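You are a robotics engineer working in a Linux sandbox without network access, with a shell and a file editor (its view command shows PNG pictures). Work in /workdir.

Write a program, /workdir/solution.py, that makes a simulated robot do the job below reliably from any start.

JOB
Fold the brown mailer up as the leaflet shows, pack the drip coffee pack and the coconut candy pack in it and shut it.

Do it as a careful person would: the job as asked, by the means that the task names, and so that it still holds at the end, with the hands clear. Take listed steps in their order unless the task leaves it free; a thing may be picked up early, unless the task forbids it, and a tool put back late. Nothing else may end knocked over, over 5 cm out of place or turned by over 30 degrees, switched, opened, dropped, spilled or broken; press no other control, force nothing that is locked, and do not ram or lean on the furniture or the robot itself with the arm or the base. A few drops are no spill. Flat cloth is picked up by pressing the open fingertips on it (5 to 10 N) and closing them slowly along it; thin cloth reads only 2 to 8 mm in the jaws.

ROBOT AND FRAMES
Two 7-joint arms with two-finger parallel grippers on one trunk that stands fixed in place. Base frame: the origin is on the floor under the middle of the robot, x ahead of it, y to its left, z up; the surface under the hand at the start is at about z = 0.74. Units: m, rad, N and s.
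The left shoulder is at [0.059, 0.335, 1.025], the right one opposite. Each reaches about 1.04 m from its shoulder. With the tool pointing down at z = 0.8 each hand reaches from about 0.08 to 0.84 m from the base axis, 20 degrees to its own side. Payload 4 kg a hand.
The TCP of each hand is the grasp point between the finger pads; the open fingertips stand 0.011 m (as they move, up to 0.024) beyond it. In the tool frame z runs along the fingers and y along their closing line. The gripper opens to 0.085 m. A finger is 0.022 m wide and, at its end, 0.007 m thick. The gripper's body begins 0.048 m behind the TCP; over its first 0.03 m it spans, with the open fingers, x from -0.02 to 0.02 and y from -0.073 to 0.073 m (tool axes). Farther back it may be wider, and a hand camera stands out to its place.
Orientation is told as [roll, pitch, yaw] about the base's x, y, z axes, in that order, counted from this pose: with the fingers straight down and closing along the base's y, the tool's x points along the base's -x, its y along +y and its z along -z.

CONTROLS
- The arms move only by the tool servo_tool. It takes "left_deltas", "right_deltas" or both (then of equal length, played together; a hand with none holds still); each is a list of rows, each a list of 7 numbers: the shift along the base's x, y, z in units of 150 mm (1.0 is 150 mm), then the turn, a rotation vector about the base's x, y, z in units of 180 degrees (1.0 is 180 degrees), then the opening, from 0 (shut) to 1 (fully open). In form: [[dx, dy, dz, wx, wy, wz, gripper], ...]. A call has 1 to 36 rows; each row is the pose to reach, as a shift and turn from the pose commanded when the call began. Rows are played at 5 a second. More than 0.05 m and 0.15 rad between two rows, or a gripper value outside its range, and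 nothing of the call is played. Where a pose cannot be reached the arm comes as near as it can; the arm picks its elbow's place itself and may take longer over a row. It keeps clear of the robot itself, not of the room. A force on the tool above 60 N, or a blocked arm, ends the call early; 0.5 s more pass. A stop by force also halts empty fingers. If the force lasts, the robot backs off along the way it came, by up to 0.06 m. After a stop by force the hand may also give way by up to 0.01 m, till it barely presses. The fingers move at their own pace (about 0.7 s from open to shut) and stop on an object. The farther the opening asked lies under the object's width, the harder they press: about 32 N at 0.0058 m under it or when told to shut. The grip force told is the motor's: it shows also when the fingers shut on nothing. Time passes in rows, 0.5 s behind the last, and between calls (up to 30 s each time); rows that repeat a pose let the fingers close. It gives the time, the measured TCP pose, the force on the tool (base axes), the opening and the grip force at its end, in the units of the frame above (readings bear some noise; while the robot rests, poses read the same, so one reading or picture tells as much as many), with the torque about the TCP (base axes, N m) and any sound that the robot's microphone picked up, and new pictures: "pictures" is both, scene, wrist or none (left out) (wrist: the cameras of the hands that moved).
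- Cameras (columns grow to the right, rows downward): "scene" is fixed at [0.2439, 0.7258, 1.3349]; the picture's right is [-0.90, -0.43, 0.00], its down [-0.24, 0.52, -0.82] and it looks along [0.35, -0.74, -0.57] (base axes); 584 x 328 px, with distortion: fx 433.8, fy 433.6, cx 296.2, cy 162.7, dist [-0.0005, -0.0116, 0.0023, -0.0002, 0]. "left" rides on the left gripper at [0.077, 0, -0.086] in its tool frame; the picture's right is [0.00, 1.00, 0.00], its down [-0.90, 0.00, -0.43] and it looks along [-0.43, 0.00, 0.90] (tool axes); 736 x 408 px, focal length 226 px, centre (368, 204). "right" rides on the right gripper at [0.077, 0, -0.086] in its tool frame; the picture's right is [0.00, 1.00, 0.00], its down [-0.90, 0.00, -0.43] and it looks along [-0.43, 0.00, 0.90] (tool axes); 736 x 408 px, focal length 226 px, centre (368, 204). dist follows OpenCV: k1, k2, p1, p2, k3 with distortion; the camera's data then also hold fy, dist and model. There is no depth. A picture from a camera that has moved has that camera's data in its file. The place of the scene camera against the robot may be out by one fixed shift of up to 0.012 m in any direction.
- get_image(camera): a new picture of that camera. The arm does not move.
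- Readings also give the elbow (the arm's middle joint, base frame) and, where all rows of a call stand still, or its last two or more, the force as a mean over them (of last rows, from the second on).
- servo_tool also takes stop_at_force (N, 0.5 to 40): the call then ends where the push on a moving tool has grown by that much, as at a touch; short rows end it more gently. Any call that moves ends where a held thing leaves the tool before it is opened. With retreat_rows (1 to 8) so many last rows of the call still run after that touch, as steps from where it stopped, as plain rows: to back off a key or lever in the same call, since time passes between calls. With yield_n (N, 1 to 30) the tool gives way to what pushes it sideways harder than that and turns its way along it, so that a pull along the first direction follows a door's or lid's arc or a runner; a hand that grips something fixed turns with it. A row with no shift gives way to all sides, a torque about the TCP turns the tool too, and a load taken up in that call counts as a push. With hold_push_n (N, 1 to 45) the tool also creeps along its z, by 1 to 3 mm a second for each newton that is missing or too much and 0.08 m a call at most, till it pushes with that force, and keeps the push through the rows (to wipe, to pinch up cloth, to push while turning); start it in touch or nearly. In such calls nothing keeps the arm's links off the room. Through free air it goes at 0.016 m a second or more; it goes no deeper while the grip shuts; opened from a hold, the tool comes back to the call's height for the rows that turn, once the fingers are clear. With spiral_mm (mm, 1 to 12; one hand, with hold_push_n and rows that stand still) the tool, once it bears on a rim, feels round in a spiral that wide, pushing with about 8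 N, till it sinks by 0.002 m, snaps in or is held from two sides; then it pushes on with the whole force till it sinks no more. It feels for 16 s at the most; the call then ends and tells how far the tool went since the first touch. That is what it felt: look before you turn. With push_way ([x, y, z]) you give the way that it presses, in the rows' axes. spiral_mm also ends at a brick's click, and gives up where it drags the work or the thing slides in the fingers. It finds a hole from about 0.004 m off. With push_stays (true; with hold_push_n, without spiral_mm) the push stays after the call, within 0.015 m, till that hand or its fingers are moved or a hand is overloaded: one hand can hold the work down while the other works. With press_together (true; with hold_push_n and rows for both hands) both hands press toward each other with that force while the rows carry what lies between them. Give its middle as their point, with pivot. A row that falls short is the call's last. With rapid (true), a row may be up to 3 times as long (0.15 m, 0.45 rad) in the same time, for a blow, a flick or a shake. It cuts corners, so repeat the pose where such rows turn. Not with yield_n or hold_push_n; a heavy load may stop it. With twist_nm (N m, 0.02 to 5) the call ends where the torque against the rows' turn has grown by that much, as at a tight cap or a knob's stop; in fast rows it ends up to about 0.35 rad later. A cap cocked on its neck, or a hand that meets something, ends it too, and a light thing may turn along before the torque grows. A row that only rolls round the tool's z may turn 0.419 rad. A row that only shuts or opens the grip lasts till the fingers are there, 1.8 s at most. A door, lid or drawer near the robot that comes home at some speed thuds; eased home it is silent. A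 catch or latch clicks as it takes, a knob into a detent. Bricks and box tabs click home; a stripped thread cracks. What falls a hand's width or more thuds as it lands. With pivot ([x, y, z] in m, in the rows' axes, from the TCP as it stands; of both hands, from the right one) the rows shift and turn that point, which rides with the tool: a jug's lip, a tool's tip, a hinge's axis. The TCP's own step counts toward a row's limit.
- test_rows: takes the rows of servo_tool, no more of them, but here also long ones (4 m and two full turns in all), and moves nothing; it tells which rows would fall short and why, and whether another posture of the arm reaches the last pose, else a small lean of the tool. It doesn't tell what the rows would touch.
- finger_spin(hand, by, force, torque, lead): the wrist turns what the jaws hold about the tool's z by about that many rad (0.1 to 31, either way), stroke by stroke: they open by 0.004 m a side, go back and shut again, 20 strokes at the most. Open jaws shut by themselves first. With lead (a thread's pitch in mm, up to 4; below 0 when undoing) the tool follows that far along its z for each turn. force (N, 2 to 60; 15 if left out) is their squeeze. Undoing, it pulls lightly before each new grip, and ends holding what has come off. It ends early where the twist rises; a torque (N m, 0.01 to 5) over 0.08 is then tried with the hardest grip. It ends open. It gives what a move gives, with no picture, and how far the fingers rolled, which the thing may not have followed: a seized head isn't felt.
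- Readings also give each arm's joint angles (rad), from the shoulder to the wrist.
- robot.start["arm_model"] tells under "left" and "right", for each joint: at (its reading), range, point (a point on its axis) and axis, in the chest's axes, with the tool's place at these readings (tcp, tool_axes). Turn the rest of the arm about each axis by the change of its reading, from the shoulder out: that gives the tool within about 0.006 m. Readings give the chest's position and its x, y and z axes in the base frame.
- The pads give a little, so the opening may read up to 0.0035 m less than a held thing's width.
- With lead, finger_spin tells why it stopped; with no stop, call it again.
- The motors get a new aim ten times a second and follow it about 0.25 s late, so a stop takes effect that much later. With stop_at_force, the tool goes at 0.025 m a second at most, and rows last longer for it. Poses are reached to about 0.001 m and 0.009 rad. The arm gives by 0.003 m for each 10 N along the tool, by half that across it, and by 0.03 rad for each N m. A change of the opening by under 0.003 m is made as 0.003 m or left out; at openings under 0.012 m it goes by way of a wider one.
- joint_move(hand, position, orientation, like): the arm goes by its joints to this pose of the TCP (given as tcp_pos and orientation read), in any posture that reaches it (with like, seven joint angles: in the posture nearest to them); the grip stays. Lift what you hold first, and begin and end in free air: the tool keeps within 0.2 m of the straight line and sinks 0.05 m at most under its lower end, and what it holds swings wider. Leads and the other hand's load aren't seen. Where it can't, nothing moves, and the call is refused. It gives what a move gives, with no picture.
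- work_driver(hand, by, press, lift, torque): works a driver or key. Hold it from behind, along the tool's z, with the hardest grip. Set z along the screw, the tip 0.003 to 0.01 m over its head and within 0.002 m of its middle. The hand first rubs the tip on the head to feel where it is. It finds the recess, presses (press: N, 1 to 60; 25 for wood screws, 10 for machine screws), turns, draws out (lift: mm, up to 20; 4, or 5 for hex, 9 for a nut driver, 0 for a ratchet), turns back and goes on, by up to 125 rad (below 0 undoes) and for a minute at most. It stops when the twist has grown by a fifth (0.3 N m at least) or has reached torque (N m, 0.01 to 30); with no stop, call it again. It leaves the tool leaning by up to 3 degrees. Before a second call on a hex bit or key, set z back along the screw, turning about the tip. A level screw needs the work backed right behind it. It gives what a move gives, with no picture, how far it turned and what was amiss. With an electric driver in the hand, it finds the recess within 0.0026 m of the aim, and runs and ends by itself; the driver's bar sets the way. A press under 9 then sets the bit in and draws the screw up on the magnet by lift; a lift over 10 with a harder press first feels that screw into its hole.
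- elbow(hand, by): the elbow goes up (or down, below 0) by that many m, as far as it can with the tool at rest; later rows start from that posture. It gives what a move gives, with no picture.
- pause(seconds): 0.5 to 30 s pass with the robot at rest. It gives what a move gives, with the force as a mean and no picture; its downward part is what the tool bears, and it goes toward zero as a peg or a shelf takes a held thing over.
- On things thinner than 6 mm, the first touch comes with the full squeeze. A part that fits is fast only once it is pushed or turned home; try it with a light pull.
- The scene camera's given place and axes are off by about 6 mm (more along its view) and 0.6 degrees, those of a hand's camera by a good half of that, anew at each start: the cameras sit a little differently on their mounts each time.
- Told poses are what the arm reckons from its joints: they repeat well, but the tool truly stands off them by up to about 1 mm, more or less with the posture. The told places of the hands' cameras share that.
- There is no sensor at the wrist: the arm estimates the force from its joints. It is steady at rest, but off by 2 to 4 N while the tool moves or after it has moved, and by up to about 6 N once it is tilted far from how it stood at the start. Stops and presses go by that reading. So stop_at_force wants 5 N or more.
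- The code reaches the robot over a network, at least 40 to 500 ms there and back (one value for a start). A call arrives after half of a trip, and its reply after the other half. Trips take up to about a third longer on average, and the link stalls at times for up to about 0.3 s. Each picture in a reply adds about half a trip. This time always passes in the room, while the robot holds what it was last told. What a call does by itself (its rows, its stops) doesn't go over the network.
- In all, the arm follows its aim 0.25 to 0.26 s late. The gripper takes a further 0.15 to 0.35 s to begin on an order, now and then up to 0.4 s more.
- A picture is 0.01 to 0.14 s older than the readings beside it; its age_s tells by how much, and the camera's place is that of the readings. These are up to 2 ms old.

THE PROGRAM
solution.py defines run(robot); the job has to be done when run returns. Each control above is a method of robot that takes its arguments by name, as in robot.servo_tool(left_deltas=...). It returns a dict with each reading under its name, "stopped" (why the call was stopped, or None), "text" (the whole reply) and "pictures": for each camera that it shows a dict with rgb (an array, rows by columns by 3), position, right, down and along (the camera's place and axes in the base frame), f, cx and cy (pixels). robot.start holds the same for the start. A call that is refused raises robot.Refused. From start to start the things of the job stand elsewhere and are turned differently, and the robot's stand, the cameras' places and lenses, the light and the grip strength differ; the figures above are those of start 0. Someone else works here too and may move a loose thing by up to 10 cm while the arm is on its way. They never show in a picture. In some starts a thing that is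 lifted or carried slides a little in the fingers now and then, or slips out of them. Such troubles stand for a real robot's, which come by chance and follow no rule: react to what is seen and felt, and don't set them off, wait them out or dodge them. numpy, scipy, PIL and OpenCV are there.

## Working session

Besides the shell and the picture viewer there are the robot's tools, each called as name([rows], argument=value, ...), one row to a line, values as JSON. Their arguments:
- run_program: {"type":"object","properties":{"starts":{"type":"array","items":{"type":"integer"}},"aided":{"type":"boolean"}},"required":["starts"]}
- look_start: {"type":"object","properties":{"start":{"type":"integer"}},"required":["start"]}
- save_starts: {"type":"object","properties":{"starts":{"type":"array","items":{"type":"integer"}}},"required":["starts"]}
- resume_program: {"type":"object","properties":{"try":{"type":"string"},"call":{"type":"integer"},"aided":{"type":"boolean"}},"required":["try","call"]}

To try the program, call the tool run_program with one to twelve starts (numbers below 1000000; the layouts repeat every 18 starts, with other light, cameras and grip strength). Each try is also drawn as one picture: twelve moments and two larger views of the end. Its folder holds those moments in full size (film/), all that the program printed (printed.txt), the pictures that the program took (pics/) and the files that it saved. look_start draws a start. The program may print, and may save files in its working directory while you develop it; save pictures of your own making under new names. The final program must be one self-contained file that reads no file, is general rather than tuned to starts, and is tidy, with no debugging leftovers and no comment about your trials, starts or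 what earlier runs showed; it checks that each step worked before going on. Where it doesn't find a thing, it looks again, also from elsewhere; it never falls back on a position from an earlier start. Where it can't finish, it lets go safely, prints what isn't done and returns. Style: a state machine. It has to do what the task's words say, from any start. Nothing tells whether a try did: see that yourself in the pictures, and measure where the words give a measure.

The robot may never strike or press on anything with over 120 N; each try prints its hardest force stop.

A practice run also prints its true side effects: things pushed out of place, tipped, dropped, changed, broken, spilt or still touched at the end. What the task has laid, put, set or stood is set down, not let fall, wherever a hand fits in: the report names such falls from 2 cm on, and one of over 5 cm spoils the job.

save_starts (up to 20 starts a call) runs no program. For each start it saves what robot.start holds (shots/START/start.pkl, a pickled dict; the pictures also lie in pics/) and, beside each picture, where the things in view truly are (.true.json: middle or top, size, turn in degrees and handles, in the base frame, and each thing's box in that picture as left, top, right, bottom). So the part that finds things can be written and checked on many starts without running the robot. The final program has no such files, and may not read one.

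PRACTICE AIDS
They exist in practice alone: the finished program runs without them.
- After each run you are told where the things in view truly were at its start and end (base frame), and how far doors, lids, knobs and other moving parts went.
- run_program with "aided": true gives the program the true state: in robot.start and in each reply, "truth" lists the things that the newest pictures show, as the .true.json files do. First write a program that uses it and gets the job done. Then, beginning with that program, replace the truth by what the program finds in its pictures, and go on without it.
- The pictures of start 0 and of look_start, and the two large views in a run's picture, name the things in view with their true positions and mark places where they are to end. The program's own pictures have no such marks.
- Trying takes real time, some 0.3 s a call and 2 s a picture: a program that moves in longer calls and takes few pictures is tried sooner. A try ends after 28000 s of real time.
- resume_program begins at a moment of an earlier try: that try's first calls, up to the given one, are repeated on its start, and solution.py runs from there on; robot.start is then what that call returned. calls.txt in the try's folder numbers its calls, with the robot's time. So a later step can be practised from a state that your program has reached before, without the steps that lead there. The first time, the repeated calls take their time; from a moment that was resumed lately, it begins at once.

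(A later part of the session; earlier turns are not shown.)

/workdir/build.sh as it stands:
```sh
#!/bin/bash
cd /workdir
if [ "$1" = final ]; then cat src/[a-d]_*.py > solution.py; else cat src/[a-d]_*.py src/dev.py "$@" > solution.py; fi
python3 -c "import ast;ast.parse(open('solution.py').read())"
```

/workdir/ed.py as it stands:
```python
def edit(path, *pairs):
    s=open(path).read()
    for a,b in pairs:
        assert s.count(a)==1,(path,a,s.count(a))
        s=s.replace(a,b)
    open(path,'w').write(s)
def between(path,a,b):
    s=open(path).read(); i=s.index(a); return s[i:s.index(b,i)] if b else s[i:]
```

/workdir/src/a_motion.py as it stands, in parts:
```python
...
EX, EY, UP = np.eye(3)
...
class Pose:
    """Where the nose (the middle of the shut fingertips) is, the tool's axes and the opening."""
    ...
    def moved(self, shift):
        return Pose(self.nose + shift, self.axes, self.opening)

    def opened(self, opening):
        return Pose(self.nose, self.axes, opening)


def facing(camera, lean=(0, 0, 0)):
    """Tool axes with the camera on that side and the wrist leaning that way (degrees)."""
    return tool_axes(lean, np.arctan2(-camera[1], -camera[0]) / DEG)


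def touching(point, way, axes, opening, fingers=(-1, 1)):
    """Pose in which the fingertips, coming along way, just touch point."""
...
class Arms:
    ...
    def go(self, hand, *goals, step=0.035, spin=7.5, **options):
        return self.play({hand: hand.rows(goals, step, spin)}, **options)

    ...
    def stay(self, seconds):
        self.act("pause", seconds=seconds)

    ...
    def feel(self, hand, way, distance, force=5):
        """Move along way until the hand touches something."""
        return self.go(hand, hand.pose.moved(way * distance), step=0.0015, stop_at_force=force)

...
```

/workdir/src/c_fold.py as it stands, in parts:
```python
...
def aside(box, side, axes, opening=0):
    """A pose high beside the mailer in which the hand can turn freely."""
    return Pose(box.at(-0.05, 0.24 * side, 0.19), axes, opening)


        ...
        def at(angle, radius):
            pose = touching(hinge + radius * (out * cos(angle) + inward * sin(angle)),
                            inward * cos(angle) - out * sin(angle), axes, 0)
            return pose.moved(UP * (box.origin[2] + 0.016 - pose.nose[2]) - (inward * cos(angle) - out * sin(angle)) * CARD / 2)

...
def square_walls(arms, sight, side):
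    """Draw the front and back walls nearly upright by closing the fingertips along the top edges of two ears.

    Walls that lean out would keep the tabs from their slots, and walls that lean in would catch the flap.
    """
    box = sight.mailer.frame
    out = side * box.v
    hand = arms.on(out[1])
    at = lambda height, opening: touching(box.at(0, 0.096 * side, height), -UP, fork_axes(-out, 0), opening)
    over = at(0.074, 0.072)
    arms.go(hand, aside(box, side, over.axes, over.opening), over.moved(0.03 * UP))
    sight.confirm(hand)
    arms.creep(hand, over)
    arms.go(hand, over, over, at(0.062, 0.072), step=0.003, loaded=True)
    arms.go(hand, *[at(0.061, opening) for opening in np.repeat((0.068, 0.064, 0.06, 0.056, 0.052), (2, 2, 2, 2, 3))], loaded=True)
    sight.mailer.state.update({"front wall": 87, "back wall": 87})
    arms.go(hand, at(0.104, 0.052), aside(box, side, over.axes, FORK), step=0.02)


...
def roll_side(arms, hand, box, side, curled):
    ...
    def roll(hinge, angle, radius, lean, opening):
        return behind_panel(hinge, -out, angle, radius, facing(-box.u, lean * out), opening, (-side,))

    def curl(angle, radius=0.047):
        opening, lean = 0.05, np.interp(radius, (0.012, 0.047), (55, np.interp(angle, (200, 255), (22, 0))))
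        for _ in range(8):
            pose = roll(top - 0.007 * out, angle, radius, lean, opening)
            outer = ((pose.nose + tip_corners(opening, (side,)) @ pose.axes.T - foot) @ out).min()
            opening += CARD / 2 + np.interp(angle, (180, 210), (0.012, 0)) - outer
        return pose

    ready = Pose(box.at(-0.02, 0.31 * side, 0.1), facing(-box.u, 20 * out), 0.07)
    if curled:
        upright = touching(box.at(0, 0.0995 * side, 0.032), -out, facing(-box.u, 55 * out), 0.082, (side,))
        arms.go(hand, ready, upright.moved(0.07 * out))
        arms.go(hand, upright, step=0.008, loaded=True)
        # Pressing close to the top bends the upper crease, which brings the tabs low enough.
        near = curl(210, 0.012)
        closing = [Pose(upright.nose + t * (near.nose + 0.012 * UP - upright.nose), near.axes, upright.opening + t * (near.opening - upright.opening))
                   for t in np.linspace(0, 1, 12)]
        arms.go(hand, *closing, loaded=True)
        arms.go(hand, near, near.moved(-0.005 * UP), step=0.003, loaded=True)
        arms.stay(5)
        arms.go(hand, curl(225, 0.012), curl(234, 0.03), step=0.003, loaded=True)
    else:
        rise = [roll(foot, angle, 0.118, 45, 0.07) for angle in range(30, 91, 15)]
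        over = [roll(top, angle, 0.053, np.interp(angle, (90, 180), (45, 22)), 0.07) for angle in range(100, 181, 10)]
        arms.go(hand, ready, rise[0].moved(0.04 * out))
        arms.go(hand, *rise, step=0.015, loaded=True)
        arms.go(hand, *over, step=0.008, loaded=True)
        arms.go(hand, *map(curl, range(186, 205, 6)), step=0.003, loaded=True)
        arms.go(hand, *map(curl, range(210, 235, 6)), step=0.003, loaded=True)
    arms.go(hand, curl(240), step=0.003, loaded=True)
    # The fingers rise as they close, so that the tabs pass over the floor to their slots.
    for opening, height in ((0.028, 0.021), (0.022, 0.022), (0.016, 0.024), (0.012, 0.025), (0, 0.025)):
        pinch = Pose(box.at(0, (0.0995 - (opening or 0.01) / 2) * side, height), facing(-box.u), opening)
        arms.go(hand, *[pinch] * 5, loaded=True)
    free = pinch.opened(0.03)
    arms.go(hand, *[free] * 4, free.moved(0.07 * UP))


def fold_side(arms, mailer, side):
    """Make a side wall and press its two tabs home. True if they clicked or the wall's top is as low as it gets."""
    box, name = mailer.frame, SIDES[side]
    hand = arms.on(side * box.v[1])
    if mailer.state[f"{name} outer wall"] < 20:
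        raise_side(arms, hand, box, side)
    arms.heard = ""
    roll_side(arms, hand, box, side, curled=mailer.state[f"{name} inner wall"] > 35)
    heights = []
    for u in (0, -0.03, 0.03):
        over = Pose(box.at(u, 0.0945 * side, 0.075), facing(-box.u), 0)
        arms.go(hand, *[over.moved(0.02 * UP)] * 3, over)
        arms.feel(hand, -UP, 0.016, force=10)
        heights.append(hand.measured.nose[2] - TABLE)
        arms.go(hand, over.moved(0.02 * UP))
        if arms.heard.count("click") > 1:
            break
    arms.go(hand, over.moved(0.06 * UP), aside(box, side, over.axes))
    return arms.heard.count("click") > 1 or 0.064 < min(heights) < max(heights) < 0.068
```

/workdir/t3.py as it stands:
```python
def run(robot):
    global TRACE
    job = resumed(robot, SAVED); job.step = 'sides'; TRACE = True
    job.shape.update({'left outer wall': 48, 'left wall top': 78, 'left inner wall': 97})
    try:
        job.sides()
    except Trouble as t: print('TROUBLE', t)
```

```bash
cd /workdir && python3 - <<'E'
from ed import *
p='src/c_fold.py'
edit(p,('at(0.062, 0.072), step','at(0.0624, 0.072), step'),('[at(0.061, opening)','[at(0.0614, opening)'),
(between(p,'    def curl(angle, radius','            outer = ((pose.nose'),'''    def curl(angle):
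        opening = 0.05
        for _ in range(4):
            pose = roll(top - 0.007 * out, angle, 0.047, np.interp(angle, (200, 255), (22, 0)), opening)
'''),
(between(p,'        # Pressing close to the top','    else:\n        rise'),''),
('facing(-box.u, 55 * out), 0.082','facing(-box.u, 45 * out), 0.082'),
('''        arms.go(hand, *map(curl, range(210, 235, 6)), step=0.003, loaded=True)
    arms.go(hand, curl(240), step=0.003, loaded=True)
''','''    arms.go(hand, *map(curl, range(210, 241, 6)), step=0.003, loaded=True)
'''),
('''    free = pinch.opened(0.03)
    arms.go(hand, *[free] * 4, free.moved(0.07 * UP))
''','''    if curled:
        arms.feel(hand, -UP, 0.016, force=38)
        arms.stay(5)
    free = hand.pose.opened(0.03)
    arms.go(hand, *[free] * 4, pinch.opened(0.03).moved(0.07 * UP))
'''))
E
./build.sh saved.py t3.py
```

```text
(no output)
```

resume_program(try="039_start11", call=189, aided=true)

```text
start 11: the program ran to its end; ended at 636 s after 37 calls; force stops 0; side effects: none; picture: runs/057_start11/film.png
truly, at the start (base frame, m): brown mailer middle [0.631, -0.049, 0.741], turned 29.0 degrees; drip coffee pack middle [0.672, 0.296, 0.749], turned -8.0 degrees; brown mailer inside top [0.629, -0.045, 0.743], turned 29.0 degrees; coconut candy pack middle [0.665, -0.368, 0.749], turned 74.0 degrees; brown mailer tuck flap middle [0.499, 0.19, 0.741], turned to -0.0 degrees (shut 90.0, open 0.0); brown mailer lid middle [0.541, 0.113, 0.741], turned to -0.0 degrees (shut 90.0, open 0.0); brown mailer left front ear middle [0.568, -0.188, 0.741], turned to -0.0 degrees (shut 90.0, open 0.0); brown mailer right lid wing middle [0.637, 0.167, 0.741], turned to 0.0 degrees (shut 90.0, open 0.0); brown mailer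 left lid wing middle [0.444, 0.06, 0.741], turned to 0.0 degrees (shut 90.0, open 0.0); brown mailer back wall middle [0.586, 0.033, 0.741], turned to -0.0 degrees (shut 90.0, open 0.0); brown mailer left inner wall middle [0.456, -0.145, 0.741], turned to 0.0 degrees (shut 90.0, open 0.0); brown mailer left wall top middle [0.486, -0.128, 0.741], turned to 0.0 degrees (shut 90.0, open 0.0); brown mailer left outer wall middle [0.517, -0.112, 0.741], turned to 0.0 degrees (shut 90.0, open 0.0); brown mailer right back ear middle [0.693, 0.091, 0.741], turned to 0.0 degrees (shut 90.0, open 0.0); brown mailer front wall middle [0.676, -0.13, 0.741], turned to 0.0 degrees (shut 90.0, open 0.0); brown mailer left back ear middle [0.479, -0.028, 0.741], turned to 0.0 degrees (shut 90.0, open 0.0)
truly, at the end (base frame, m): brown mailer middle [0.518, 0.002, 0.741], turned 90.0 degrees; drip coffee pack middle [0.706, 0.343, 0.749], turned -8.0 degrees; brown mailer inside top [0.514, 0.002, 0.743], turned 90.0 degrees; coconut candy pack middle [0.686, -0.367, 0.749], turned 73.0 degrees; brown mailer left lid wing middle [0.442, -0.109, 0.864], turned to 0.1 degrees (shut 90.0, open 0.0); brown mailer tuck flap middle [0.423, 0.001, 0.949], turned to -0.9 degrees (shut 90.0, open 0.0); brown mailer right lid wing middle [0.441, 0.112, 0.864], turned to 0.1 degrees (shut 90.0, open 0.0); brown mailer left inner wall middle [0.518, -0.11, 0.807], turned to 71.9 degrees (shut 90.0, open 0.0); brown mailer lid middle [0.442, 0.002, 0.863], turned to -11.3 degrees (shut 90.0, open 0.0); brown mailer left wall top middle [0.518, -0.139, 0.792], turned to 36.8 degrees (shut 90.0, open 0.0); brown mailer left back ear middle [0.483, -0.094, 0.772], turned to 87.4 degrees (shut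 90.0, open 0.0); brown mailer left outer wall middle [0.518, -0.118, 0.765], turned to 48.3 degrees (shut 90.0, open 0.0); brown mailer left front ear middle [0.552, -0.094, 0.772], turned to 88.0 degrees (shut 90.0, open 0.0); brown mailer right inner wall middle [0.517, 0.201, 0.742], turned to -0.0 degrees (shut 90.0, open 0.0); brown mailer right back ear middle [0.483, 0.098, 0.772], turned to 88.0 degrees (shut 90.0, open 0.0); brown mailer right wall top middle [0.517, 0.167, 0.742], turned to -0.0 degrees (shut 90.0, open 0.0)
truly, parts that move: brown mailer tuck flap turns from 90 (shut) to 0 (open) degrees: -0 at the start, -0.9 to -0 on the way, -0.9 at the end; brown mailer lid turns from 90 (shut) to 0 (open) degrees: -0 at the start, -11.3 to -0 on the way, -11.3 at the end; brown mailer left front ear turns from 90 (shut) to 0 (open) degrees: -0 at the start, -0 to 90 on the way, 88 at the end; brown mailer right lid wing turns from 90 (shut) to 0 (open) degrees: 0 at the start, 0 to 0.1 on the way, 0.1 at the end; brown mailer left lid wing turns from 90 (shut) to 0 (open) degrees: 0 at the start, 0 to 0.1 on the way, 0.1 at the end; brown mailer back wall turns from 90 (shut) to 0 (open) degrees: -0 at the start, -0 to 89.2 on the way, 89.1 at the end; brown mailer left inner wall turns from 90 (shut) to 0 (open) degrees: 0 at the start, 0 to 121 on the way, 71.9 at the end; brown mailer left wall top turns from 90 (shut) to 0 (open) degrees: 0 at the start, 0 to 60.6 on the way, 36.8 at the end
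```

```bash
cd /workdir && cut -c1-170 runs/057_start11/log.txt | grep -v -E "lift_edge|raise_side|creep|hold_fl|press_d"
```

```text
#190 square_wal:1209 l[0.5, -96.6, 96.4] o72.0 F[1, 1, 1] F=83 B=83 lid=-11 Lo=50 Lt=37 Li=70 Lfe=88 Lbe=87 Rfe=87 Rbe=88 @0.517,0.001,180
#193 square_wal:1212 l[-0.1, -96.2, 55.7] o72.3 F[0, 0, 4]
#194 square_wal:1213 l[0.3, -96.0, 58.3] o52.0 F[0, 0, 1] F=90 B=89
#195 square_wal:1215 l[-47.8, -239.4, 189.2] o49.3 F[0, 1, 0]
[sides confirm 731] #201 t=567 (0.517,0.001,180) err -0.3,-0.2,0.2 [161  65]
#202 roll_side:1249 r[0.3, 131.6, 53.0] o81.9 F[1, 2, 0]
#203 roll_side:1250 r[-0.2, 63.2, 52.8] o82.4 F[-1, 5, 2] Lo=86 Lfe=89 Lbe=89
#204 roll_side:1258 r[1.7, 84.2, 21.6] o32.3 F[-1, 0, 1] Lo=88 Lt=52 Li=100
#205 roll_side:1262 r[1.7, 86.6, 20.3] o28.0 F[0, 1, 0] Lt=53 Li=105
#206 roll_side:1262 r[1.4, 89.8, 20.9] o22.1 F[0, -2, 1] Lo=89 Lt=54 Li=110
#207 roll_side:1262 r[1.7, 93.3, 23.2] o16.3 F[0, -3, -1] Li=117
#208 roll_side:1262 r[1.3, 94.8, 24.1] o12.5 F[-1, -2, -2] Lo=90 Lt=57 Li=120
#209 roll_side:1262 r[1.3, 94.9, 24.0] o9.1 F[-3, -3, -1] Lt=58
#210 roll_side:1264 r[1.3, 94.9, 23.9] o9.1 F[6, 2, 27] Lt=60
#212 roll_side:1267 r[1.0, 96.6, 80.5] o30.1 F[0, 1, -1] Lo=52 Lt=37 Li=72 Lfe=88 Lbe=87
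#213 fold_side:1281 r[1.2, 94.1, 73.9] o0.0 F[-1, 0, 1] Li=74
#214 fold_side:1282 r[1.3, 94.1, 66.0] o0.0 F[-1, 1, 2] Lo=50 Lt=40 Li=81
#215 fold_side:1284 r[0.9, 95.3, 94.6] o0.0 F[-2, -1, 0] Lt=37 Li=72
#216 fold_side:1281 r[-28.5, 94.2, 75.1] o0.0 F[0, 1, 1] Li=74 @0.519,0.001,180
#217 fold_side:1282 r[-27.9, 94.8, 66.1] o0.0 F[-1, 2, 2] Lt=40 Li=81
#218 fold_side:1284 r[-28.2, 94.0, 94.2] o0.0 F[-1, 0, 0] Lt=37 Li=72
#219 fold_side:1281 r[31.2, 94.5, 74.3] o0.0 F[0, 2, 2] Li=75
#220 fold_side:1282 r[32.1, 94.9, 65.9] o0.0 F[1, 1, 4] Lo=48 Lt=40 Li=81
#221 fold_side:1284 r[31.8, 94.2, 94.5] o0.0 F[-1, 1, -1] Lt=37 Li=72
#222 fold_side:1287 r[-49.1, 240.3, 190.0] o0.0 F[0, 1, 0]
#223 let_go:1173 l[-46.7, -239.7, 178.1] o0.0 F[1, 1, -1]
#224 look_in:693 l[23.4, -234.3, 289.0] o0.0 F[0, -1, -1] r[23.0, 145.3, 290.4] o0.0 F[0, 1, 0]
[sides look] #226 t=634 (0.517,0.001,180) err -1.3,-0.6,0.3 [445  38]
```

```bash
cd /workdir && python3 - <<'E'
from ed import *
p='src/c_fold.py'
edit(p,
(between(p,'        upright = touching(box.at(0, 0.0995','    else:\n        rise'),
'''        # The upper finger first bends the wall's top down, or the tabs would hang too high.
        backed = lambda height, lean, opening: touching(box.at(0, 0.0995 * side, height), -out, facing(-box.u, lean * out), opening, (side,))
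        upright = backed(0.04, 68, 0.05)
        arms.go(hand, ready, upright.moved(0.07 * out))
        arms.go(hand, upright, step=0.008, loaded=True)
        arms.go(hand, *map(backed, (0.036, 0.032, 0.028, 0.024, 0.021), [68] * 5, (0.046, 0.042, 0.038, 0.038, 0.038)), step=0.002, loaded=True)
        arms.stay(20)
        arms.go(hand, *map(backed, (0.03, 0.028, 0.025), (68, 56, 45), (0.042, 0.046, 0.05)), step=0.003, loaded=True)
'''),
('''    if curled:
        arms.feel(hand, -UP, 0.016, force=38)
        arms.stay(5)
    free = hand.pose.opened(0.03)
    arms.go(hand, *[free] * 4, pinch.opened(0.03).moved(0.07 * UP))
''','''    free = pinch.opened(0.03)
    arms.go(hand, *[free] * 4, free.moved(0.07 * UP))
'''))
E
./build.sh saved.py t3.py
```

```text
(no output)
```

resume_program(try="039_start11", call=189, aided=true)

```text
start 11: the program ran to its end; ended at 653 s after 38 calls; force stops 0; side effects: none; picture: runs/058_start11/film.png
truly, at the start (base frame, m): brown mailer middle [0.631, -0.049, 0.741], turned 29.0 degrees; drip coffee pack middle [0.672, 0.296, 0.749], turned -8.0 degrees; brown mailer inside top [0.629, -0.045, 0.743], turned 29.0 degrees; coconut candy pack middle [0.665, -0.368, 0.749], turned 74.0 degrees; brown mailer tuck flap middle [0.499, 0.19, 0.741], turned to -0.0 degrees (shut 90.0, open 0.0); brown mailer lid middle [0.541, 0.113, 0.741], turned to -0.0 degrees (shut 90.0, open 0.0); brown mailer left front ear middle [0.568, -0.188, 0.741], turned to -0.0 degrees (shut 90.0, open 0.0); brown mailer right lid wing middle [0.637, 0.167, 0.741], turned to 0.0 degrees (shut 90.0, open 0.0); brown mailer left lid wing middle [0.444, 0.06, 0.741], turned to 0.0 degrees (shut 90.0, open 0.0);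 brown mailer back wall middle [0.586, 0.033, 0.741], turned to -0.0 degrees (shut 90.0, open 0.0); brown mailer left inner wall middle [0.456, -0.145, 0.741], turned to 0.0 degrees (shut 90.0, open 0.0); brown mailer left wall top middle [0.486, -0.128, 0.741], turned to 0.0 degrees (shut 90.0, open 0.0); brown mailer left outer wall middle [0.517, -0.112, 0.741], turned to 0.0 degrees (shut 90.0, open 0.0); brown mailer right back ear middle [0.693, 0.091, 0.741], turned to 0.0 degrees (shut 90.0, open 0.0); brown mailer front wall middle [0.676, -0.13, 0.741], turned to 0.0 degrees (shut 90.0, open 0.0); brown mailer left back ear middle [0.479, -0.028, 0.741], turned to 0.0 degrees (shut 90.0, open 0.0)
truly, at the end (base frame, m): brown mailer middle [0.517, 0.002, 0.741], turned 90.0 degrees; drip coffee pack middle [0.706, 0.343, 0.749], turned -8.0 degrees; brown mailer inside top [0.513, 0.002, 0.743], turned 90.0 degrees; coconut candy pack middle [0.686, -0.367, 0.749], turned 73.0 degrees; brown mailer left lid wing middle [0.441, -0.108, 0.864], turned to 0.1 degrees (shut 90.0, open 0.0); brown mailer tuck flap middle [0.422, 0.002, 0.949], turned to -0.9 degrees (shut 90.0, open 0.0); brown mailer right lid wing middle [0.441, 0.113, 0.864], turned to 0.1 degrees (shut 90.0, open 0.0); brown mailer left inner wall middle [0.517, -0.11, 0.808], turned to 71.4 degrees (shut 90.0, open 0.0); brown mailer lid middle [0.441, 0.002, 0.863], turned to -11.3 degrees (shut 90.0, open 0.0); brown mailer left wall top middle [0.517, -0.139, 0.792], turned to 36.8 degrees (shut 90.0, open 0.0); brown mailer left back ear middle [0.483, -0.094, 0.772], turned to 87.4 degrees (shut 90.0, open 0.0); brown mailer left outer wall middle [0.517, -0.117, 0.765], turned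 to 48.1 degrees (shut 90.0, open 0.0); brown mailer left front ear middle [0.552, -0.094, 0.772], turned to 88.0 degrees (shut 90.0, open 0.0); brown mailer right inner wall middle [0.517, 0.201, 0.742], turned to -0.0 degrees (shut 90.0, open 0.0); brown mailer right back ear middle [0.483, 0.098, 0.772], turned to 87.4 degrees (shut 90.0, open 0.0); brown mailer back wall middle [0.455, 0.002, 0.773], turned to 88.7 degrees (shut 90.0, open 0.0)
truly, parts that move: brown mailer tuck flap turns from 90 (shut) to 0 (open) degrees: -0 at the start, -0.9 to -0 on the way, -0.9 at the end; brown mailer lid turns from 90 (shut) to 0 (open) degrees: -0 at the start, -11.3 to -0 on the way, -11.3 at the end; brown mailer left front ear turns from 90 (shut) to 0 (open) degrees: -0 at the start, -0 to 89.9 on the way, 88 at the end; brown mailer right lid wing turns from 90 (shut) to 0 (open) degrees: 0 at the start, 0 to 0.1 on the way, 0.1 at the end; brown mailer left lid wing turns from 90 (shut) to 0 (open) degrees: 0 at the start, 0 to 0.1 on the way, 0.1 at the end; brown mailer back wall turns from 90 (shut) to 0 (open) degrees: -0 at the start, -0 to 89.1 on the way, 88.7 at the end; brown mailer left inner wall turns from 90 (shut) to 0 (open) degrees: 0 at the start, 0 to 120.7 on the way, 71.4 at the end; brown mailer left wall top turns from 90 (shut) to 0 (open) degrees: 0 at the start, 0 to 58.8 on the way, 36.8 at the end
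```

```bash
cd /workdir && cut -c1-170 runs/058_start11/log.txt | grep -v -E "lift_edge|raise_side|creep|hold_fl|press_d"
```

```text
#190 square_wal:1209 l[0.5, -96.6, 96.4] o72.0 F[1, 1, 1] F=83 B=83 lid=-11 Lo=50 Lt=37 Li=70 Lfe=88 Lbe=87 Rfe=87 Rbe=88 @0.517,0.001,180
#193 square_wal:1212 l[0.3, -96.5, 55.7] o72.3 F[1, 0, 5]
#194 square_wal:1213 l[0.1, -96.1, 58.6] o52.5 F[0, 1, 1] F=89 B=89
#195 square_wal:1215 l[-49.0, -240.1, 190.9] o49.3 F[0, 2, 0]
[sides confirm 767] #201 t=565 (0.517,0.001,180) err -0.3,-0.2,0.2 [168  58]
#202 roll_side:1251 r[-0.6, 157.8, 63.5] o49.9 F[1, 4, 0]
#203 roll_side:1252 r[0.2, 87.5, 63.3] o49.9 F[0, 6, 1] Lo=88 Lfe=89 Lbe=89
#204 roll_side:1253 r[1.4, 92.8, 45.5] o40.8 F[2, 7, 17] Lo=84 Lt=57 Li=76
#206 roll_side:1255 r[1.6, 79.9, 40.8] o50.9 F[-1, 4, 1] Lo=86 Lt=38 Li=72
#207 roll_side:1263 r[1.0, 82.7, 22.7] o33.9 F[0, 2, 3] Lo=88 Lt=52 Li=98
#208 roll_side:1267 r[1.4, 85.1, 20.9] o28.8 F[0, 3, 0] Lo=89 Lt=54 Li=103
#209 roll_side:1267 r[1.5, 88.2, 21.6] o22.7 F[-2, 0, -1] Lt=55 Li=108
#210 roll_side:1267 r[2.4, 92.7, 23.6] o13.6 F[2, 1, 0] Lt=56 Li=117
#211 roll_side:1267 r[1.9, 93.4, 24.6] o11.5 F[1, 0, -1] Lt=57 Li=119
#212 roll_side:1267 r[1.8, 94.5, 24.7] o9.1 F[1, 1, 0] Lo=90 Lt=59 Li=121
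#213 roll_side:1269 r[1.5, 94.7, 95.2] o30.1 F[1, 1, 0] Lo=52 Lt=37 Li=72 Lfe=88 Lbe=87
#214 fold_side:1283 r[0.9, 94.5, 75.0] o0.0 F[-1, 2, 2] Li=73
#215 fold_side:1284 r[1.9, 94.6, 66.0] o0.0 F[-1, 2, 3] Lo=50 Lt=40 Li=80
#216 fold_side:1286 r[0.8, 94.6, 94.6] o0.0 F[0, 1, 0] Lt=37 Li=72
#217 fold_side:1283 r[-29.6, 94.5, 74.7] o0.0 F[-1, 1, 1] Li=74
#218 fold_side:1284 r[-29.1, 95.0, 66.0] o0.0 F[1, 1, 3] Lo=49 Lt=40 Li=81
#219 fold_side:1286 r[-29.2, 94.5, 94.7] o0.0 F[-1, 0, 0] Lt=37 Li=72
#220 fold_side:1283 r[30.6, 93.8, 74.5] o0.0 F[0, 2, 2] Lt=38 Li=74
#221 fold_side:1284 r[30.7, 94.4, 66.0] o0.0 F[0, 1, 3] Lt=40 Li=81
#222 fold_side:1286 r[30.5, 94.8, 94.8] o0.0 F[0, 1, 0] Lt=37 Li=71
#223 fold_side:1289 r[-49.9, 240.2, 189.4] o0.0 F[-1, -1, 0]
#224 let_go:1173 l[-47.6, -238.8, 176.2] o0.0 F[1, 0, 1]
#225 look_in:693 l[21.8, -234.7, 291.4] o0.0 F[0, 0, 0] r[21.8, 145.6, 289.7] o0.0 F[0, 1, 1]
[sides look] #227 t=651 (0.516,0.002,180) err -0.6,-0.4,0.1 ELBOW 1.10 [444  39]
```

```bash
cd /workdir && python3 - <<'E'
from ed import *
p='src/c_fold.py'
edit(p,('touching(box.at(0, 0.0995 * side, height), -out, facing(-box.u, lean * out)','touching(box.at(0, np.interp(height, (0.02, 0.04), (0.094, 0.099)) * side, height), -out, facing(-box.u, lean * out)'),
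('''        arms.go(hand, *map(backed, (0.036, 0.032, 0.028, 0.024, 0.021), [68] * 5, (0.046, 0.042, 0.038, 0.038, 0.038)), step=0.002, loaded=True)
''','''        arms.go(hand, *map(backed, (0.036, 0.032, 0.028, 0.024, 0.021), [68] * 5, (0.046, 0.042, 0.038, 0.038, 0.038)), step=0.002, loaded=True)
        for z in (0.018, 0.015, 0.012): arms.go(hand, backed(z, 68, 0.036), step=0.002, loaded=True)
'''))
E
./build.sh saved.py t3.py
```

```text
(no output)
```

resume_program(try="039_start11", call=189, aided=true)

```text
start 11: the program ran to its end; ended at 664 s after 42 calls; force stops 0; side effects: none; picture: runs/059_start11/film.png
truly, at the start (base frame, m): brown mailer middle [0.631, -0.049, 0.741], turned 29.0 degrees; drip coffee pack middle [0.672, 0.296, 0.749], turned -8.0 degrees; brown mailer inside top [0.629, -0.045, 0.743], turned 29.0 degrees; coconut candy pack middle [0.665, -0.368, 0.749], turned 74.0 degrees; brown mailer tuck flap middle [0.499, 0.19, 0.741], turned to -0.0 degrees (shut 90.0, open 0.0); brown mailer lid middle [0.541, 0.113, 0.741], turned to -0.0 degrees (shut 90.0, open 0.0); brown mailer left front ear middle [0.568, -0.188, 0.741], turned to -0.0 degrees (shut 90.0, open 0.0); brown mailer right lid wing middle [0.637, 0.167, 0.741], turned to 0.0 degrees (shut 90.0, open 0.0); brown mailer left lid wing middle [0.444, 0.06, 0.741], turned to 0.0 degrees (shut 90.0, open 0.0); brown mailer back wall middle [0.586, 0.033, 0.741], turned to -0.0 degrees (shut 90.0, open 0.0); brown mailer left inner wall middle [0.456, -0.145, 0.741], turned to 0.0 degrees (shut 90.0, open 0.0); brown mailer left wall top middle [0.486, -0.128, 0.741], turned to 0.0 degrees (shut 90.0, open 0.0); brown mailer left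 outer wall middle [0.517, -0.112, 0.741], turned to 0.0 degrees (shut 90.0, open 0.0); brown mailer right back ear middle [0.693, 0.091, 0.741], turned to 0.0 degrees (shut 90.0, open 0.0); brown mailer front wall middle [0.676, -0.13, 0.741], turned to 0.0 degrees (shut 90.0, open 0.0); brown mailer left back ear middle [0.479, -0.028, 0.741], turned to 0.0 degrees (shut 90.0, open 0.0)
truly, at the end (base frame, m): brown mailer middle [0.518, 0.002, 0.741], turned 90.0 degrees; drip coffee pack middle [0.706, 0.343, 0.749], turned -8.0 degrees; brown mailer inside top [0.514, 0.002, 0.743], turned 90.0 degrees; coconut candy pack middle [0.686, -0.367, 0.749], turned 73.0 degrees; brown mailer left lid wing middle [0.442, -0.108, 0.864], turned to 0.1 degrees (shut 90.0, open 0.0); brown mailer tuck flap middle [0.424, 0.002, 0.949], turned to -0.9 degrees (shut 90.0, open 0.0); brown mailer right lid wing middle [0.442, 0.113, 0.864], turned to 0.1 degrees (shut 90.0, open 0.0); brown mailer lid middle [0.443, 0.002, 0.863], turned to -11.4 degrees (shut 90.0, open 0.0); brown mailer left wall top middle [0.517, -0.093, 0.806], turned to 69.3 degrees (shut 90.0, open 0.0); brown mailer left inner wall middle [0.517, -0.089, 0.776], turned to 109.3 degrees (shut 90.0, open 0.0); brown mailer left outer wall middle [0.517, -0.096, 0.773], turned to 89.9 degrees (shut 90.0, open 0.0); brown mailer right inner wall middle [0.518, 0.201, 0.742], turned to -0.0 degrees (shut 90.0, open 0.0); brown mailer right back ear middle [0.483, 0.098, 0.772], turned to 87.8 degrees (shut 90.0, open 0.0); brown mailer right wall top middle [0.518, 0.167, 0.742], turned to -0.0 degrees (shut 90.0, open 0.0); brown mailer right front ear middle [0.552, 0.098, 0.772], turned to 87.3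 degrees (shut 90.0, open 0.0); brown mailer back wall middle [0.456, 0.002, 0.773], turned to 89.2 degrees (shut 90.0, open 0.0)
truly, parts that move: brown mailer tuck flap turns from 90 (shut) to 0 (open) degrees: -0 at the start, -0.9 to -0 on the way, -0.9 at the end; brown mailer lid turns from 90 (shut) to 0 (open) degrees: -0 at the start, -11.4 to -0 on the way, -11.4 at the end; brown mailer left front ear turns from 90 (shut) to 0 (open) degrees: -0 at the start, -0 to 90 on the way, 89.6 at the end; brown mailer right lid wing turns from 90 (shut) to 0 (open) degrees: 0 at the start, 0 to 0.1 on the way, 0.1 at the end; brown mailer left lid wing turns from 90 (shut) to 0 (open) degrees: 0 at the start, 0 to 0.1 on the way, 0.1 at the end; brown mailer back wall turns from 90 (shut) to 0 (open) degrees: -0 at the start, -0 to 90.2 on the way, 89.2 at the end; brown mailer left inner wall turns from 90 (shut) to 0 (open) degrees: 0 at the start, 0 to 110.2 on the way, 109.3 at the end; brown mailer left wall top turns from 90 (shut) to 0 (open) degrees: 0 at the start, 0 to 98.1 on the way, 69.3 at the end
```

```bash
cd /workdir && cut -c1-170 runs/059_start11/log.txt | grep -v -E "lift_edge|raise_side|creep|hold_fl|press_d|square" | head -22
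```

```text
[sides confirm 495] #201 t=567 (0.517,0.001,180) err -0.3,-0.2,0.2 [131  94]
#202 roll_side:1251 r[-0.1, 156.6, 63.5] o49.9 F[0, 3, 3]
#203 roll_side:1252 r[0.0, 87.9, 62.9] o49.9 F[0, 5, 0] Lo=88 Lfe=89 Lbe=89
#204 roll_side:1253 r[0.9, 90.6, 45.7] o40.8 F[3, 12, 16] Lt=62 Li=78
#205 roll_side:1254 r[1.0, 91.0, 44.3] o41.3 F[4, 12, 23] Lt=75 Li=68
#206 roll_side:1254 r[0.9, 90.5, 43.4] o41.9 F[5, 13, 29] Lt=84 Li=55
#207 roll_side:1254 r[0.7, 90.5, 43.1] o42.4 F[3, 13, 32] Li=53
#209 roll_side:1256 r[1.1, 78.7, 40.1] o49.9 F[0, 7, 3] Lo=90 Lt=56 Li=64
#210 roll_side:1264 r[1.2, 82.7, 22.6] o33.9 F[0, 2, 1] Lo=87 Lt=63 Li=86
#211 roll_side:1268 r[1.4, 86.2, 20.7] o28.0 F[1, 0, 1] Lt=70 Li=89
#212 roll_side:1268 r[1.3, 88.5, 21.8] o22.7 F[-1, 2, 0] Lo=89 Lt=72 Li=91
#213 roll_side:1268 r[1.6, 88.5, 22.0] o22.7 F[-1, 2, -1]
#214 roll_side:1268 r[0.4, 91.7, 24.4] o15.7 F[0, -2, 0] Li=100
#215 roll_side:1268 r[0.9, 92.7, 24.4] o13.1 F[1, -2, 0] Lt=71 Li=104
#216 roll_side:1268 r[0.8, 94.8, 24.8] o9.1 F[-1, -1, 0] Lo=90 Li=110
#217 roll_side:1270 r[1.5, 94.6, 94.2] o30.1 F[-2, 1, 0] Lt=69
#218 fold_side:1284 r[0.9, 95.0, 75.6] o0.0 F[-1, 0, 1]
#219 fold_side:1285 r[1.2, 94.6, 67.9] o0.0 F[-1, 0, 3]
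#220 fold_side:1287 r[0.7, 94.7, 94.8] o0.0 F[-1, -2, -1]
#221 fold_side:1284 r[-29.5, 94.2, 74.2] o0.0 F[0, 2, 2]
#222 fold_side:1285 r[-29.0, 94.6, 67.9] o0.0 F[-1, 2, 2]
#223 fold_side:1287 r[-28.7, 94.9, 93.6] o0.0 F[-1, -1, 0]
```

```bash
cd /workdir && python3 - <<'E'
from ed import *
p='src/c_fold.py'
edit(p,
(between(p,'        # The upper finger first bends','    else:\n        rise'),
'''        # The upper finger first bends the wall's top down, or the tabs would hang too high.
        upright = backed(0.04, 0.05)
        arms.go(hand, ready, upright.moved(0.07 * out))
        arms.go(hand, upright, step=0.008, loaded=True)
        arms.go(hand, *map(backed, np.linspace(0.036, 0.014, 7), np.linspace(0.046, 0.03, 7).clip(0.036)), step=0.002, loaded=True)
        arms.stay(20)
        arms.go(hand, backed(0.03, 0.042), backed(0.028, 0.046, 56), backed(0.025, 0.05, 45), step=0.003, loaded=True)
'''),
('''    ready = Pose(box.at(-0.02, 0.31 * side''','''    def backed(height, opening, lean=68):
        point = box.at(0, np.interp(height, (0.02, 0.04), (0.094, 0.099)) * side, height)
        return touching(point, -out, facing(-box.u, lean * out), opening, (side,))

    ready = Pose(box.at(-0.02, 0.31 * side'''),
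(between(p,'    heights = []',None),'''    for u, force in ((0, 10), (0, 20), (-0.03, 28), (0.03, 28)):
        over = Pose(box.at(u, 0.0945 * side, 0.075), facing(-box.u), 0)
        arms.go(hand, *[over.moved(0.02 * UP)] * 3, over)
        borne = arms.feel(hand, -UP, 0.021, force=force)
        arms.go(hand, over.moved(0.02 * UP))
        if arms.heard.count("click") > 1:
            break
    arms.go(hand, over.moved(0.06 * UP), aside(box, side, over.axes))
    return borne or arms.heard.count("click") > 1
'''),
("True if they clicked or the wall's top is as low as it gets.","True if they clicked or the wall bore the firmest press."))
E
./build.sh saved.py t3.py
```

```text
(no output)
```

resume_program(try="039_start11", call=189, aided=true)

```text
start 11: the program ran to its end; ended at 643 s after 33 calls; force stops 0; side effects: none; picture: runs/060_start11/film.png
truly, at the start (base frame, m): brown mailer middle [0.631, -0.049, 0.741], turned 29.0 degrees; drip coffee pack middle [0.672, 0.296, 0.749], turned -8.0 degrees; brown mailer inside top [0.629, -0.045, 0.743], turned 29.0 degrees; coconut candy pack middle [0.665, -0.368, 0.749], turned 74.0 degrees; brown mailer tuck flap middle [0.499, 0.19, 0.741], turned to -0.0 degrees (shut 90.0, open 0.0); brown mailer lid middle [0.541, 0.113, 0.741], turned to -0.0 degrees (shut 90.0, open 0.0); brown mailer left front ear middle [0.568, -0.188, 0.741], turned to -0.0 degrees (shut 90.0, open 0.0); brown mailer right lid wing middle [0.637, 0.167, 0.741], turned to 0.0 degrees (shut 90.0, open 0.0); brown mailer left lid wing middle [0.444, 0.06, 0.741], turned to 0.0 degrees (shut 90.0, open 0.0); brown mailer back wall middle [0.586, 0.033, 0.741], turned to -0.0 degrees (shut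 90.0, open 0.0); brown mailer left inner wall middle [0.456, -0.145, 0.741], turned to 0.0 degrees (shut 90.0, open 0.0); brown mailer left wall top middle [0.486, -0.128, 0.741], turned to 0.0 degrees (shut 90.0, open 0.0); brown mailer left outer wall middle [0.517, -0.112, 0.741], turned to 0.0 degrees (shut 90.0, open 0.0); brown mailer right back ear middle [0.693, 0.091, 0.741], turned to 0.0 degrees (shut 90.0, open 0.0); brown mailer front wall middle [0.676, -0.13, 0.741], turned to 0.0 degrees (shut 90.0, open 0.0); brown mailer left back ear middle [0.479, -0.028, 0.741], turned to 0.0 degrees (shut 90.0, open 0.0)
truly, at the end (base frame, m): brown mailer middle [0.518, 0.002, 0.741], turned 90.0 degrees; drip coffee pack middle [0.706, 0.343, 0.749], turned -8.0 degrees; brown mailer inside top [0.514, 0.002, 0.743], turned 90.0 degrees; coconut candy pack middle [0.686, -0.367, 0.749], turned 73.0 degrees; brown mailer left lid wing middle [0.442, -0.108, 0.864], turned to 0.1 degrees (shut 90.0, open 0.0); brown mailer tuck flap middle [0.423, 0.002, 0.949], turned to -0.9 degrees (shut 90.0, open 0.0); brown mailer right lid wing middle [0.442, 0.112, 0.864], turned to 0.1 degrees (shut 90.0, open 0.0); brown mailer lid middle [0.442, 0.002, 0.863], turned to -11.3 degrees (shut 90.0, open 0.0); brown mailer left wall top middle [0.518, -0.093, 0.805], turned to 81.0 degrees (shut 90.0, open 0.0); brown mailer left outer wall middle [0.518, -0.096, 0.773], turned to 89.6 degrees (shut 90.0, open 0.0); brown mailer left inner wall middle [0.518, -0.089, 0.775], turned to 98.3 degrees (shut 90.0, open 0.0); brown mailer right inner wall middle [0.518, 0.201, 0.742], turned to -0.0 degrees (shut 90.0, open 0.0); brown mailer right back ear middle [0.483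, 0.098, 0.772], turned to 87.4 degrees (shut 90.0, open 0.0); brown mailer right wall top middle [0.518, 0.167, 0.742], turned to -0.0 degrees (shut 90.0, open 0.0); brown mailer right front ear middle [0.552, 0.098, 0.772], turned to 87.4 degrees (shut 90.0, open 0.0); brown mailer back wall middle [0.456, 0.002, 0.773], turned to 88.9 degrees (shut 90.0, open 0.0)
truly, parts that move: brown mailer tuck flap turns from 90 (shut) to 0 (open) degrees: -0 at the start, -0.9 to -0 on the way, -0.9 at the end; brown mailer lid turns from 90 (shut) to 0 (open) degrees: -0 at the start, -11.3 to -0 on the way, -11.3 at the end; brown mailer left front ear turns from 90 (shut) to 0 (open) degrees: -0 at the start, -0 to 90 on the way, 89.5 at the end; brown mailer right lid wing turns from 90 (shut) to 0 (open) degrees: 0 at the start, 0 to 0.1 on the way, 0.1 at the end; brown mailer left lid wing turns from 90 (shut) to 0 (open) degrees: 0 at the start, 0 to 0.1 on the way, 0.1 at the end; brown mailer back wall turns from 90 (shut) to 0 (open) degrees: -0 at the start, -0 to 89.1 on the way, 88.9 at the end; brown mailer left inner wall turns from 90 (shut) to 0 (open) degrees: 0 at the start, 0 to 109.6 on the way, 98.3 at the end; brown mailer left wall top turns from 90 (shut) to 0 (open) degrees: 0 at the start, 0 to 98.2 on the way, 81 at the end
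```

```bash
cd /workdir && cut -c1-170 runs/060_start11/log.txt | grep -v -E "lift_edge|raise_side|creep|hold_fl|press_d|square" | head -30
```

```text
[sides confirm 756] #201 t=567 (0.517,0.001,180) err -0.3,-0.2,0.2 [165  61]
#202 roll_side:1254 r[-0.6, 157.3, 63.9] o49.9 F[1, 3, 2]
#203 roll_side:1255 r[0.3, 87.3, 63.0] o49.9 F[-2, 5, 2] Lo=89 Lfe=90 Lbe=90
#204 roll_side:1256 r[0.9, 88.0, 41.4] o43.5 F[3, 9, 23] Lt=98 Li=57
#206 roll_side:1258 r[1.1, 78.7, 40.3] o50.4 F[0, 5, 1] Lo=90 Lt=58 Li=62
#207 roll_side:1266 r[1.6, 83.7, 22.3] o33.9 F[-1, 1, 1] Lo=88 Lt=68 Li=81
#208 roll_side:1270 r[1.6, 86.4, 21.0] o28.8 F[-1, 2, 1] Lo=89 Lt=71 Li=86
#209 roll_side:1270 r[1.6, 90.5, 21.6] o19.2 F[2, 2, 0] Lt=74 Li=94
#210 roll_side:1270 r[1.2, 91.4, 23.5] o15.7 F[0, -1, 1] Li=98
#211 roll_side:1270 r[1.6, 93.7, 24.7] o12.8 F[-1, 0, 1] Lo=90 Lt=69 Li=109
#212 roll_side:1270 r[0.9, 94.1, 25.1] o11.5 F[1, 0, 0]
#213 roll_side:1270 r[0.5, 94.4, 25.5] o9.1 F[1, 0, 1] Lt=70
#214 roll_side:1272 r[0.9, 95.4, 94.9] o30.1 F[1, 1, 1] Lt=73 Li=106
#215 fold_side:1285 r[0.2, 94.5, 74.9] o0.0 F[-1, 2, 0]
  #216 heard click, click
#216 fold_side:1286 r[1.0, 94.5, 66.8] o0.0 F[0, 1, 1] Lt=81 Li=98
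#217 fold_side:1287 r[0.9, 95.2, 95.0] o0.0 F[0, 0, -1]
#218 fold_side:1290 r[-49.4, 238.9, 189.2] o0.0 F[-1, 1, 0]
#219 let_go:1173 l[-46.9, -239.5, 178.5] o0.0 F[0, 0, 0]
#220 look_in:693 l[23.6, -234.5, 289.5] o0.0 F[0, -1, 0] r[22.7, 147.2, 289.8] o0.0 F[-1, 2, 0]
[sides look] #222 t=642 (0.517,0.001,180) err -0.5,-1.1,0.3 ELBOW 1.09 [493  19]
```

```bash
cd /workdir; grep -A14 -B8 "#227 STOP" runs/049_start33/log.txt | cut -c1-170; sed -n '220,232p' runs/049_start33/calls.txt; echo; grep -B8 -A8 "isn't between" runs/049_start30/log.txt | cut -c1-170; echo; grep -B6 -A8 "met something" runs/049_start35/log.txt | cut -c1-170; grep -h -B3 -A3 "STOP" runs/047_start6/log.txt | cut -c1-170
```

```text
[ears look] #124 t=358 (0.501,0.001,180) err -0.3,0.2,-0.1 F=90/84 B=83/82 Lfe=88/88 Lbe=88/87 [457  36]
[ears look] #144 t=418 (0.501,0.001,180) err -0.4,1.0,-0.0 F=85/85 B=81/80 Rfe=88/87 Rbe=87/86 [461  32]
  #173 heard click, click
[sides look] #184 t=512 (0.500,0.000,181) err -0.0,-0.6,-0.4 F=90/89 B=88/88 Lo=90/90 Lt=81/80 Li=98/99 [477  18]
  #212 heard click, click
[sides look] #218 t=589 (0.500,0.001,181) err 0.1,0.6,-0.4 Ro=90/86 Rt=81/78 Ri=99/100 Rbe=90/82 [449  19]
   coco (0.739,-0.210,63) err [-0.  2.] 0 [169   6] 
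   grip 49.2 20.5
  #227 STOP stopped in row 10 (right hand): the held thing left the tool; the commanded pose is now the measured
packing: the coconut candy pack slipped out of the fingers
  #230 true coco [0.739, -0.212, 0.749] -> [0.697, -0.211, 0.749] yaw 63->34 tilt 0
[pack look] #231 t=621 (0.500,0.001,181) err -0.1,0.9,-0.3 [482  20]
   coco (0.697,-0.208,34) err [0. 3.] -0 [183   3] 
   coco (0.698,-0.209,33) err [1. 2.] -1 [174   3] 
   grip 49.2 19.8
  #243 true coco [0.697, -0.211, 0.749] -> [0.533, -0.209, 0.775] yaw 34->-89 tilt 1
   grip 49.2 20.2
   grip 49.2 20.0
  #250 true coco [0.533, -0.209, 0.775] -> [0.501, 0.002, 0.752] yaw -89->-89 tilt 0
[pack look] #251 t=667 (0.500,0.001,181) err -0.6,0.7,-0.3 [519  20]
   inside coco (0.501,0.001,-89) err [-0. -1.] -0 [-0. -0.] True
   drip (0.728,0.431,71) err [ 1. -0.] -0 [179   3] 
   grip 51.2 20.3
220 593.4 s get_image
221 596.6 s servo_tool
222 602.5 s servo_tool
223 602.7 s get_image
224 604.6 s servo_tool
225 606.9 s servo_tool
226 609.3 s servo_tool
227 611.8 s servo_tool
228 616.9 s servo_tool
229 621.4 s servo_tool
230 621.5 s get_image
231 621.8 s get_image
232 625.5 s servo_tool

  #257 true coco [0.812, -0.449, 0.749] -> [0.545, -0.208, 0.77] yaw -170->91 tilt 13
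   grip 50.1 13.0
   grip 50.1 13.5
  #264 true coco [0.545, -0.208, 0.77] -> [0.511, 0.002, 0.752] yaw 91->91 tilt 0
[pack look] #265 t=770 (0.512,-0.001,181) err -0.4,0.1,0.9 [475   3]
   inside coco (0.511,0.001,-89) err [ 0. -1.] -0 [ 1. -2.] True
   drip (0.793,0.233,154) err [0. 0.] 0 [202   5] 
   grip 50.8 1.1
packing: the drip coffee pack isn't between the fingers
  #280 true drip [0.793, 0.233, 0.749] -> [0.842, 0.179, 0.749] yaw 154->156 tilt 0
[pack look] #281 t=814 (0.512,-0.001,181) err -0.3,0.2,0.9 F=90/88 [478   2]
   drip (0.843,0.179,156) err [1. 0.] 0 [208   5] 
   drip (0.843,0.178,156) err [ 1. -1.] 0 [211   3] 
  #295 true drip [0.842, 0.179, 0.749] -> [0.756, 0.196, 0.749] yaw 156->156 tilt 0
   drip (0.756,0.197,156) err [0. 1.] -0 [168   5] 
   grip 51.2 11.7
  #300 true drip [0.756, 0.196, 0.749] -> [0.538, 0.21, 0.774] yaw 156->-89 tilt 5

   coco (0.819,-0.342,15) err [-1.  2.] 1 [285  20] 
   drip (0.443,0.278,9) err [1. 0.] -1 [125   6] 
[survey survey] #8 t=10 (0.519,-0.091,336) err 0.4,-0.4,0.4 [471   0]
  edge 0.320 far 0.818 mounts [array([ 1.9,  0.4,  1.6, -1.8, -0.3,  0.8]), array([-1.5,  1.3,  0.2, -0.1, -0.9,  1.3])] [array([-0.26, -0.1 ], dtype=float32), array([-0.
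   drip (0.441,0.277,10) err [-1. -1.] -0 [101   4] 
making room: the left hand met something on its way
  #15 true drip [0.442, 0.278, 0.749] -> [0.497, 0.223, 0.749] yaw -170->-170 tilt 0
[clear_table look] #16 t=30 (0.519,-0.091,336) err 0.3,-0.4,0.5 [578   1]
   drip (0.498,0.223,10) err [1. 0.] 0 [155   2] 
   drip (0.497,0.222,11) err [-0. -1.] 1 [99  3] 
   grip 50.8 20.3
   grip 50.8 19.9
  #29 true drip [0.497, 0.223, 0.749] -> [0.705, 0.348, 0.749] yaw -170->-169 tilt 0
   drip (0.705,0.349,11) err [-0.  1.] 0 [249   5] 
  #265 true drip [0.692, 0.361, 0.749] -> [0.531, 0.208, 0.776] yaw -121->-90 tilt 0
[pack confirm 674] #265 t=667 (0.503,-0.003,180) err 1.0,-2.1,0.3 [177  18]
   grip 51.2 12.3
  #266 STOP stopped in row 4 (left hand): the held thing left the tool; the commanded pose is now the measured o
packing: the drip coffee pack slipped out of the fingers
  #270 true drip [0.531, 0.208, 0.776] -> [0.526, 0.202, 0.749] yaw -90->-90 tilt 0
[pack look] #271 t=677 (0.503,-0.003,180) err 0.7,-2.2,0.4 [549  35]
```

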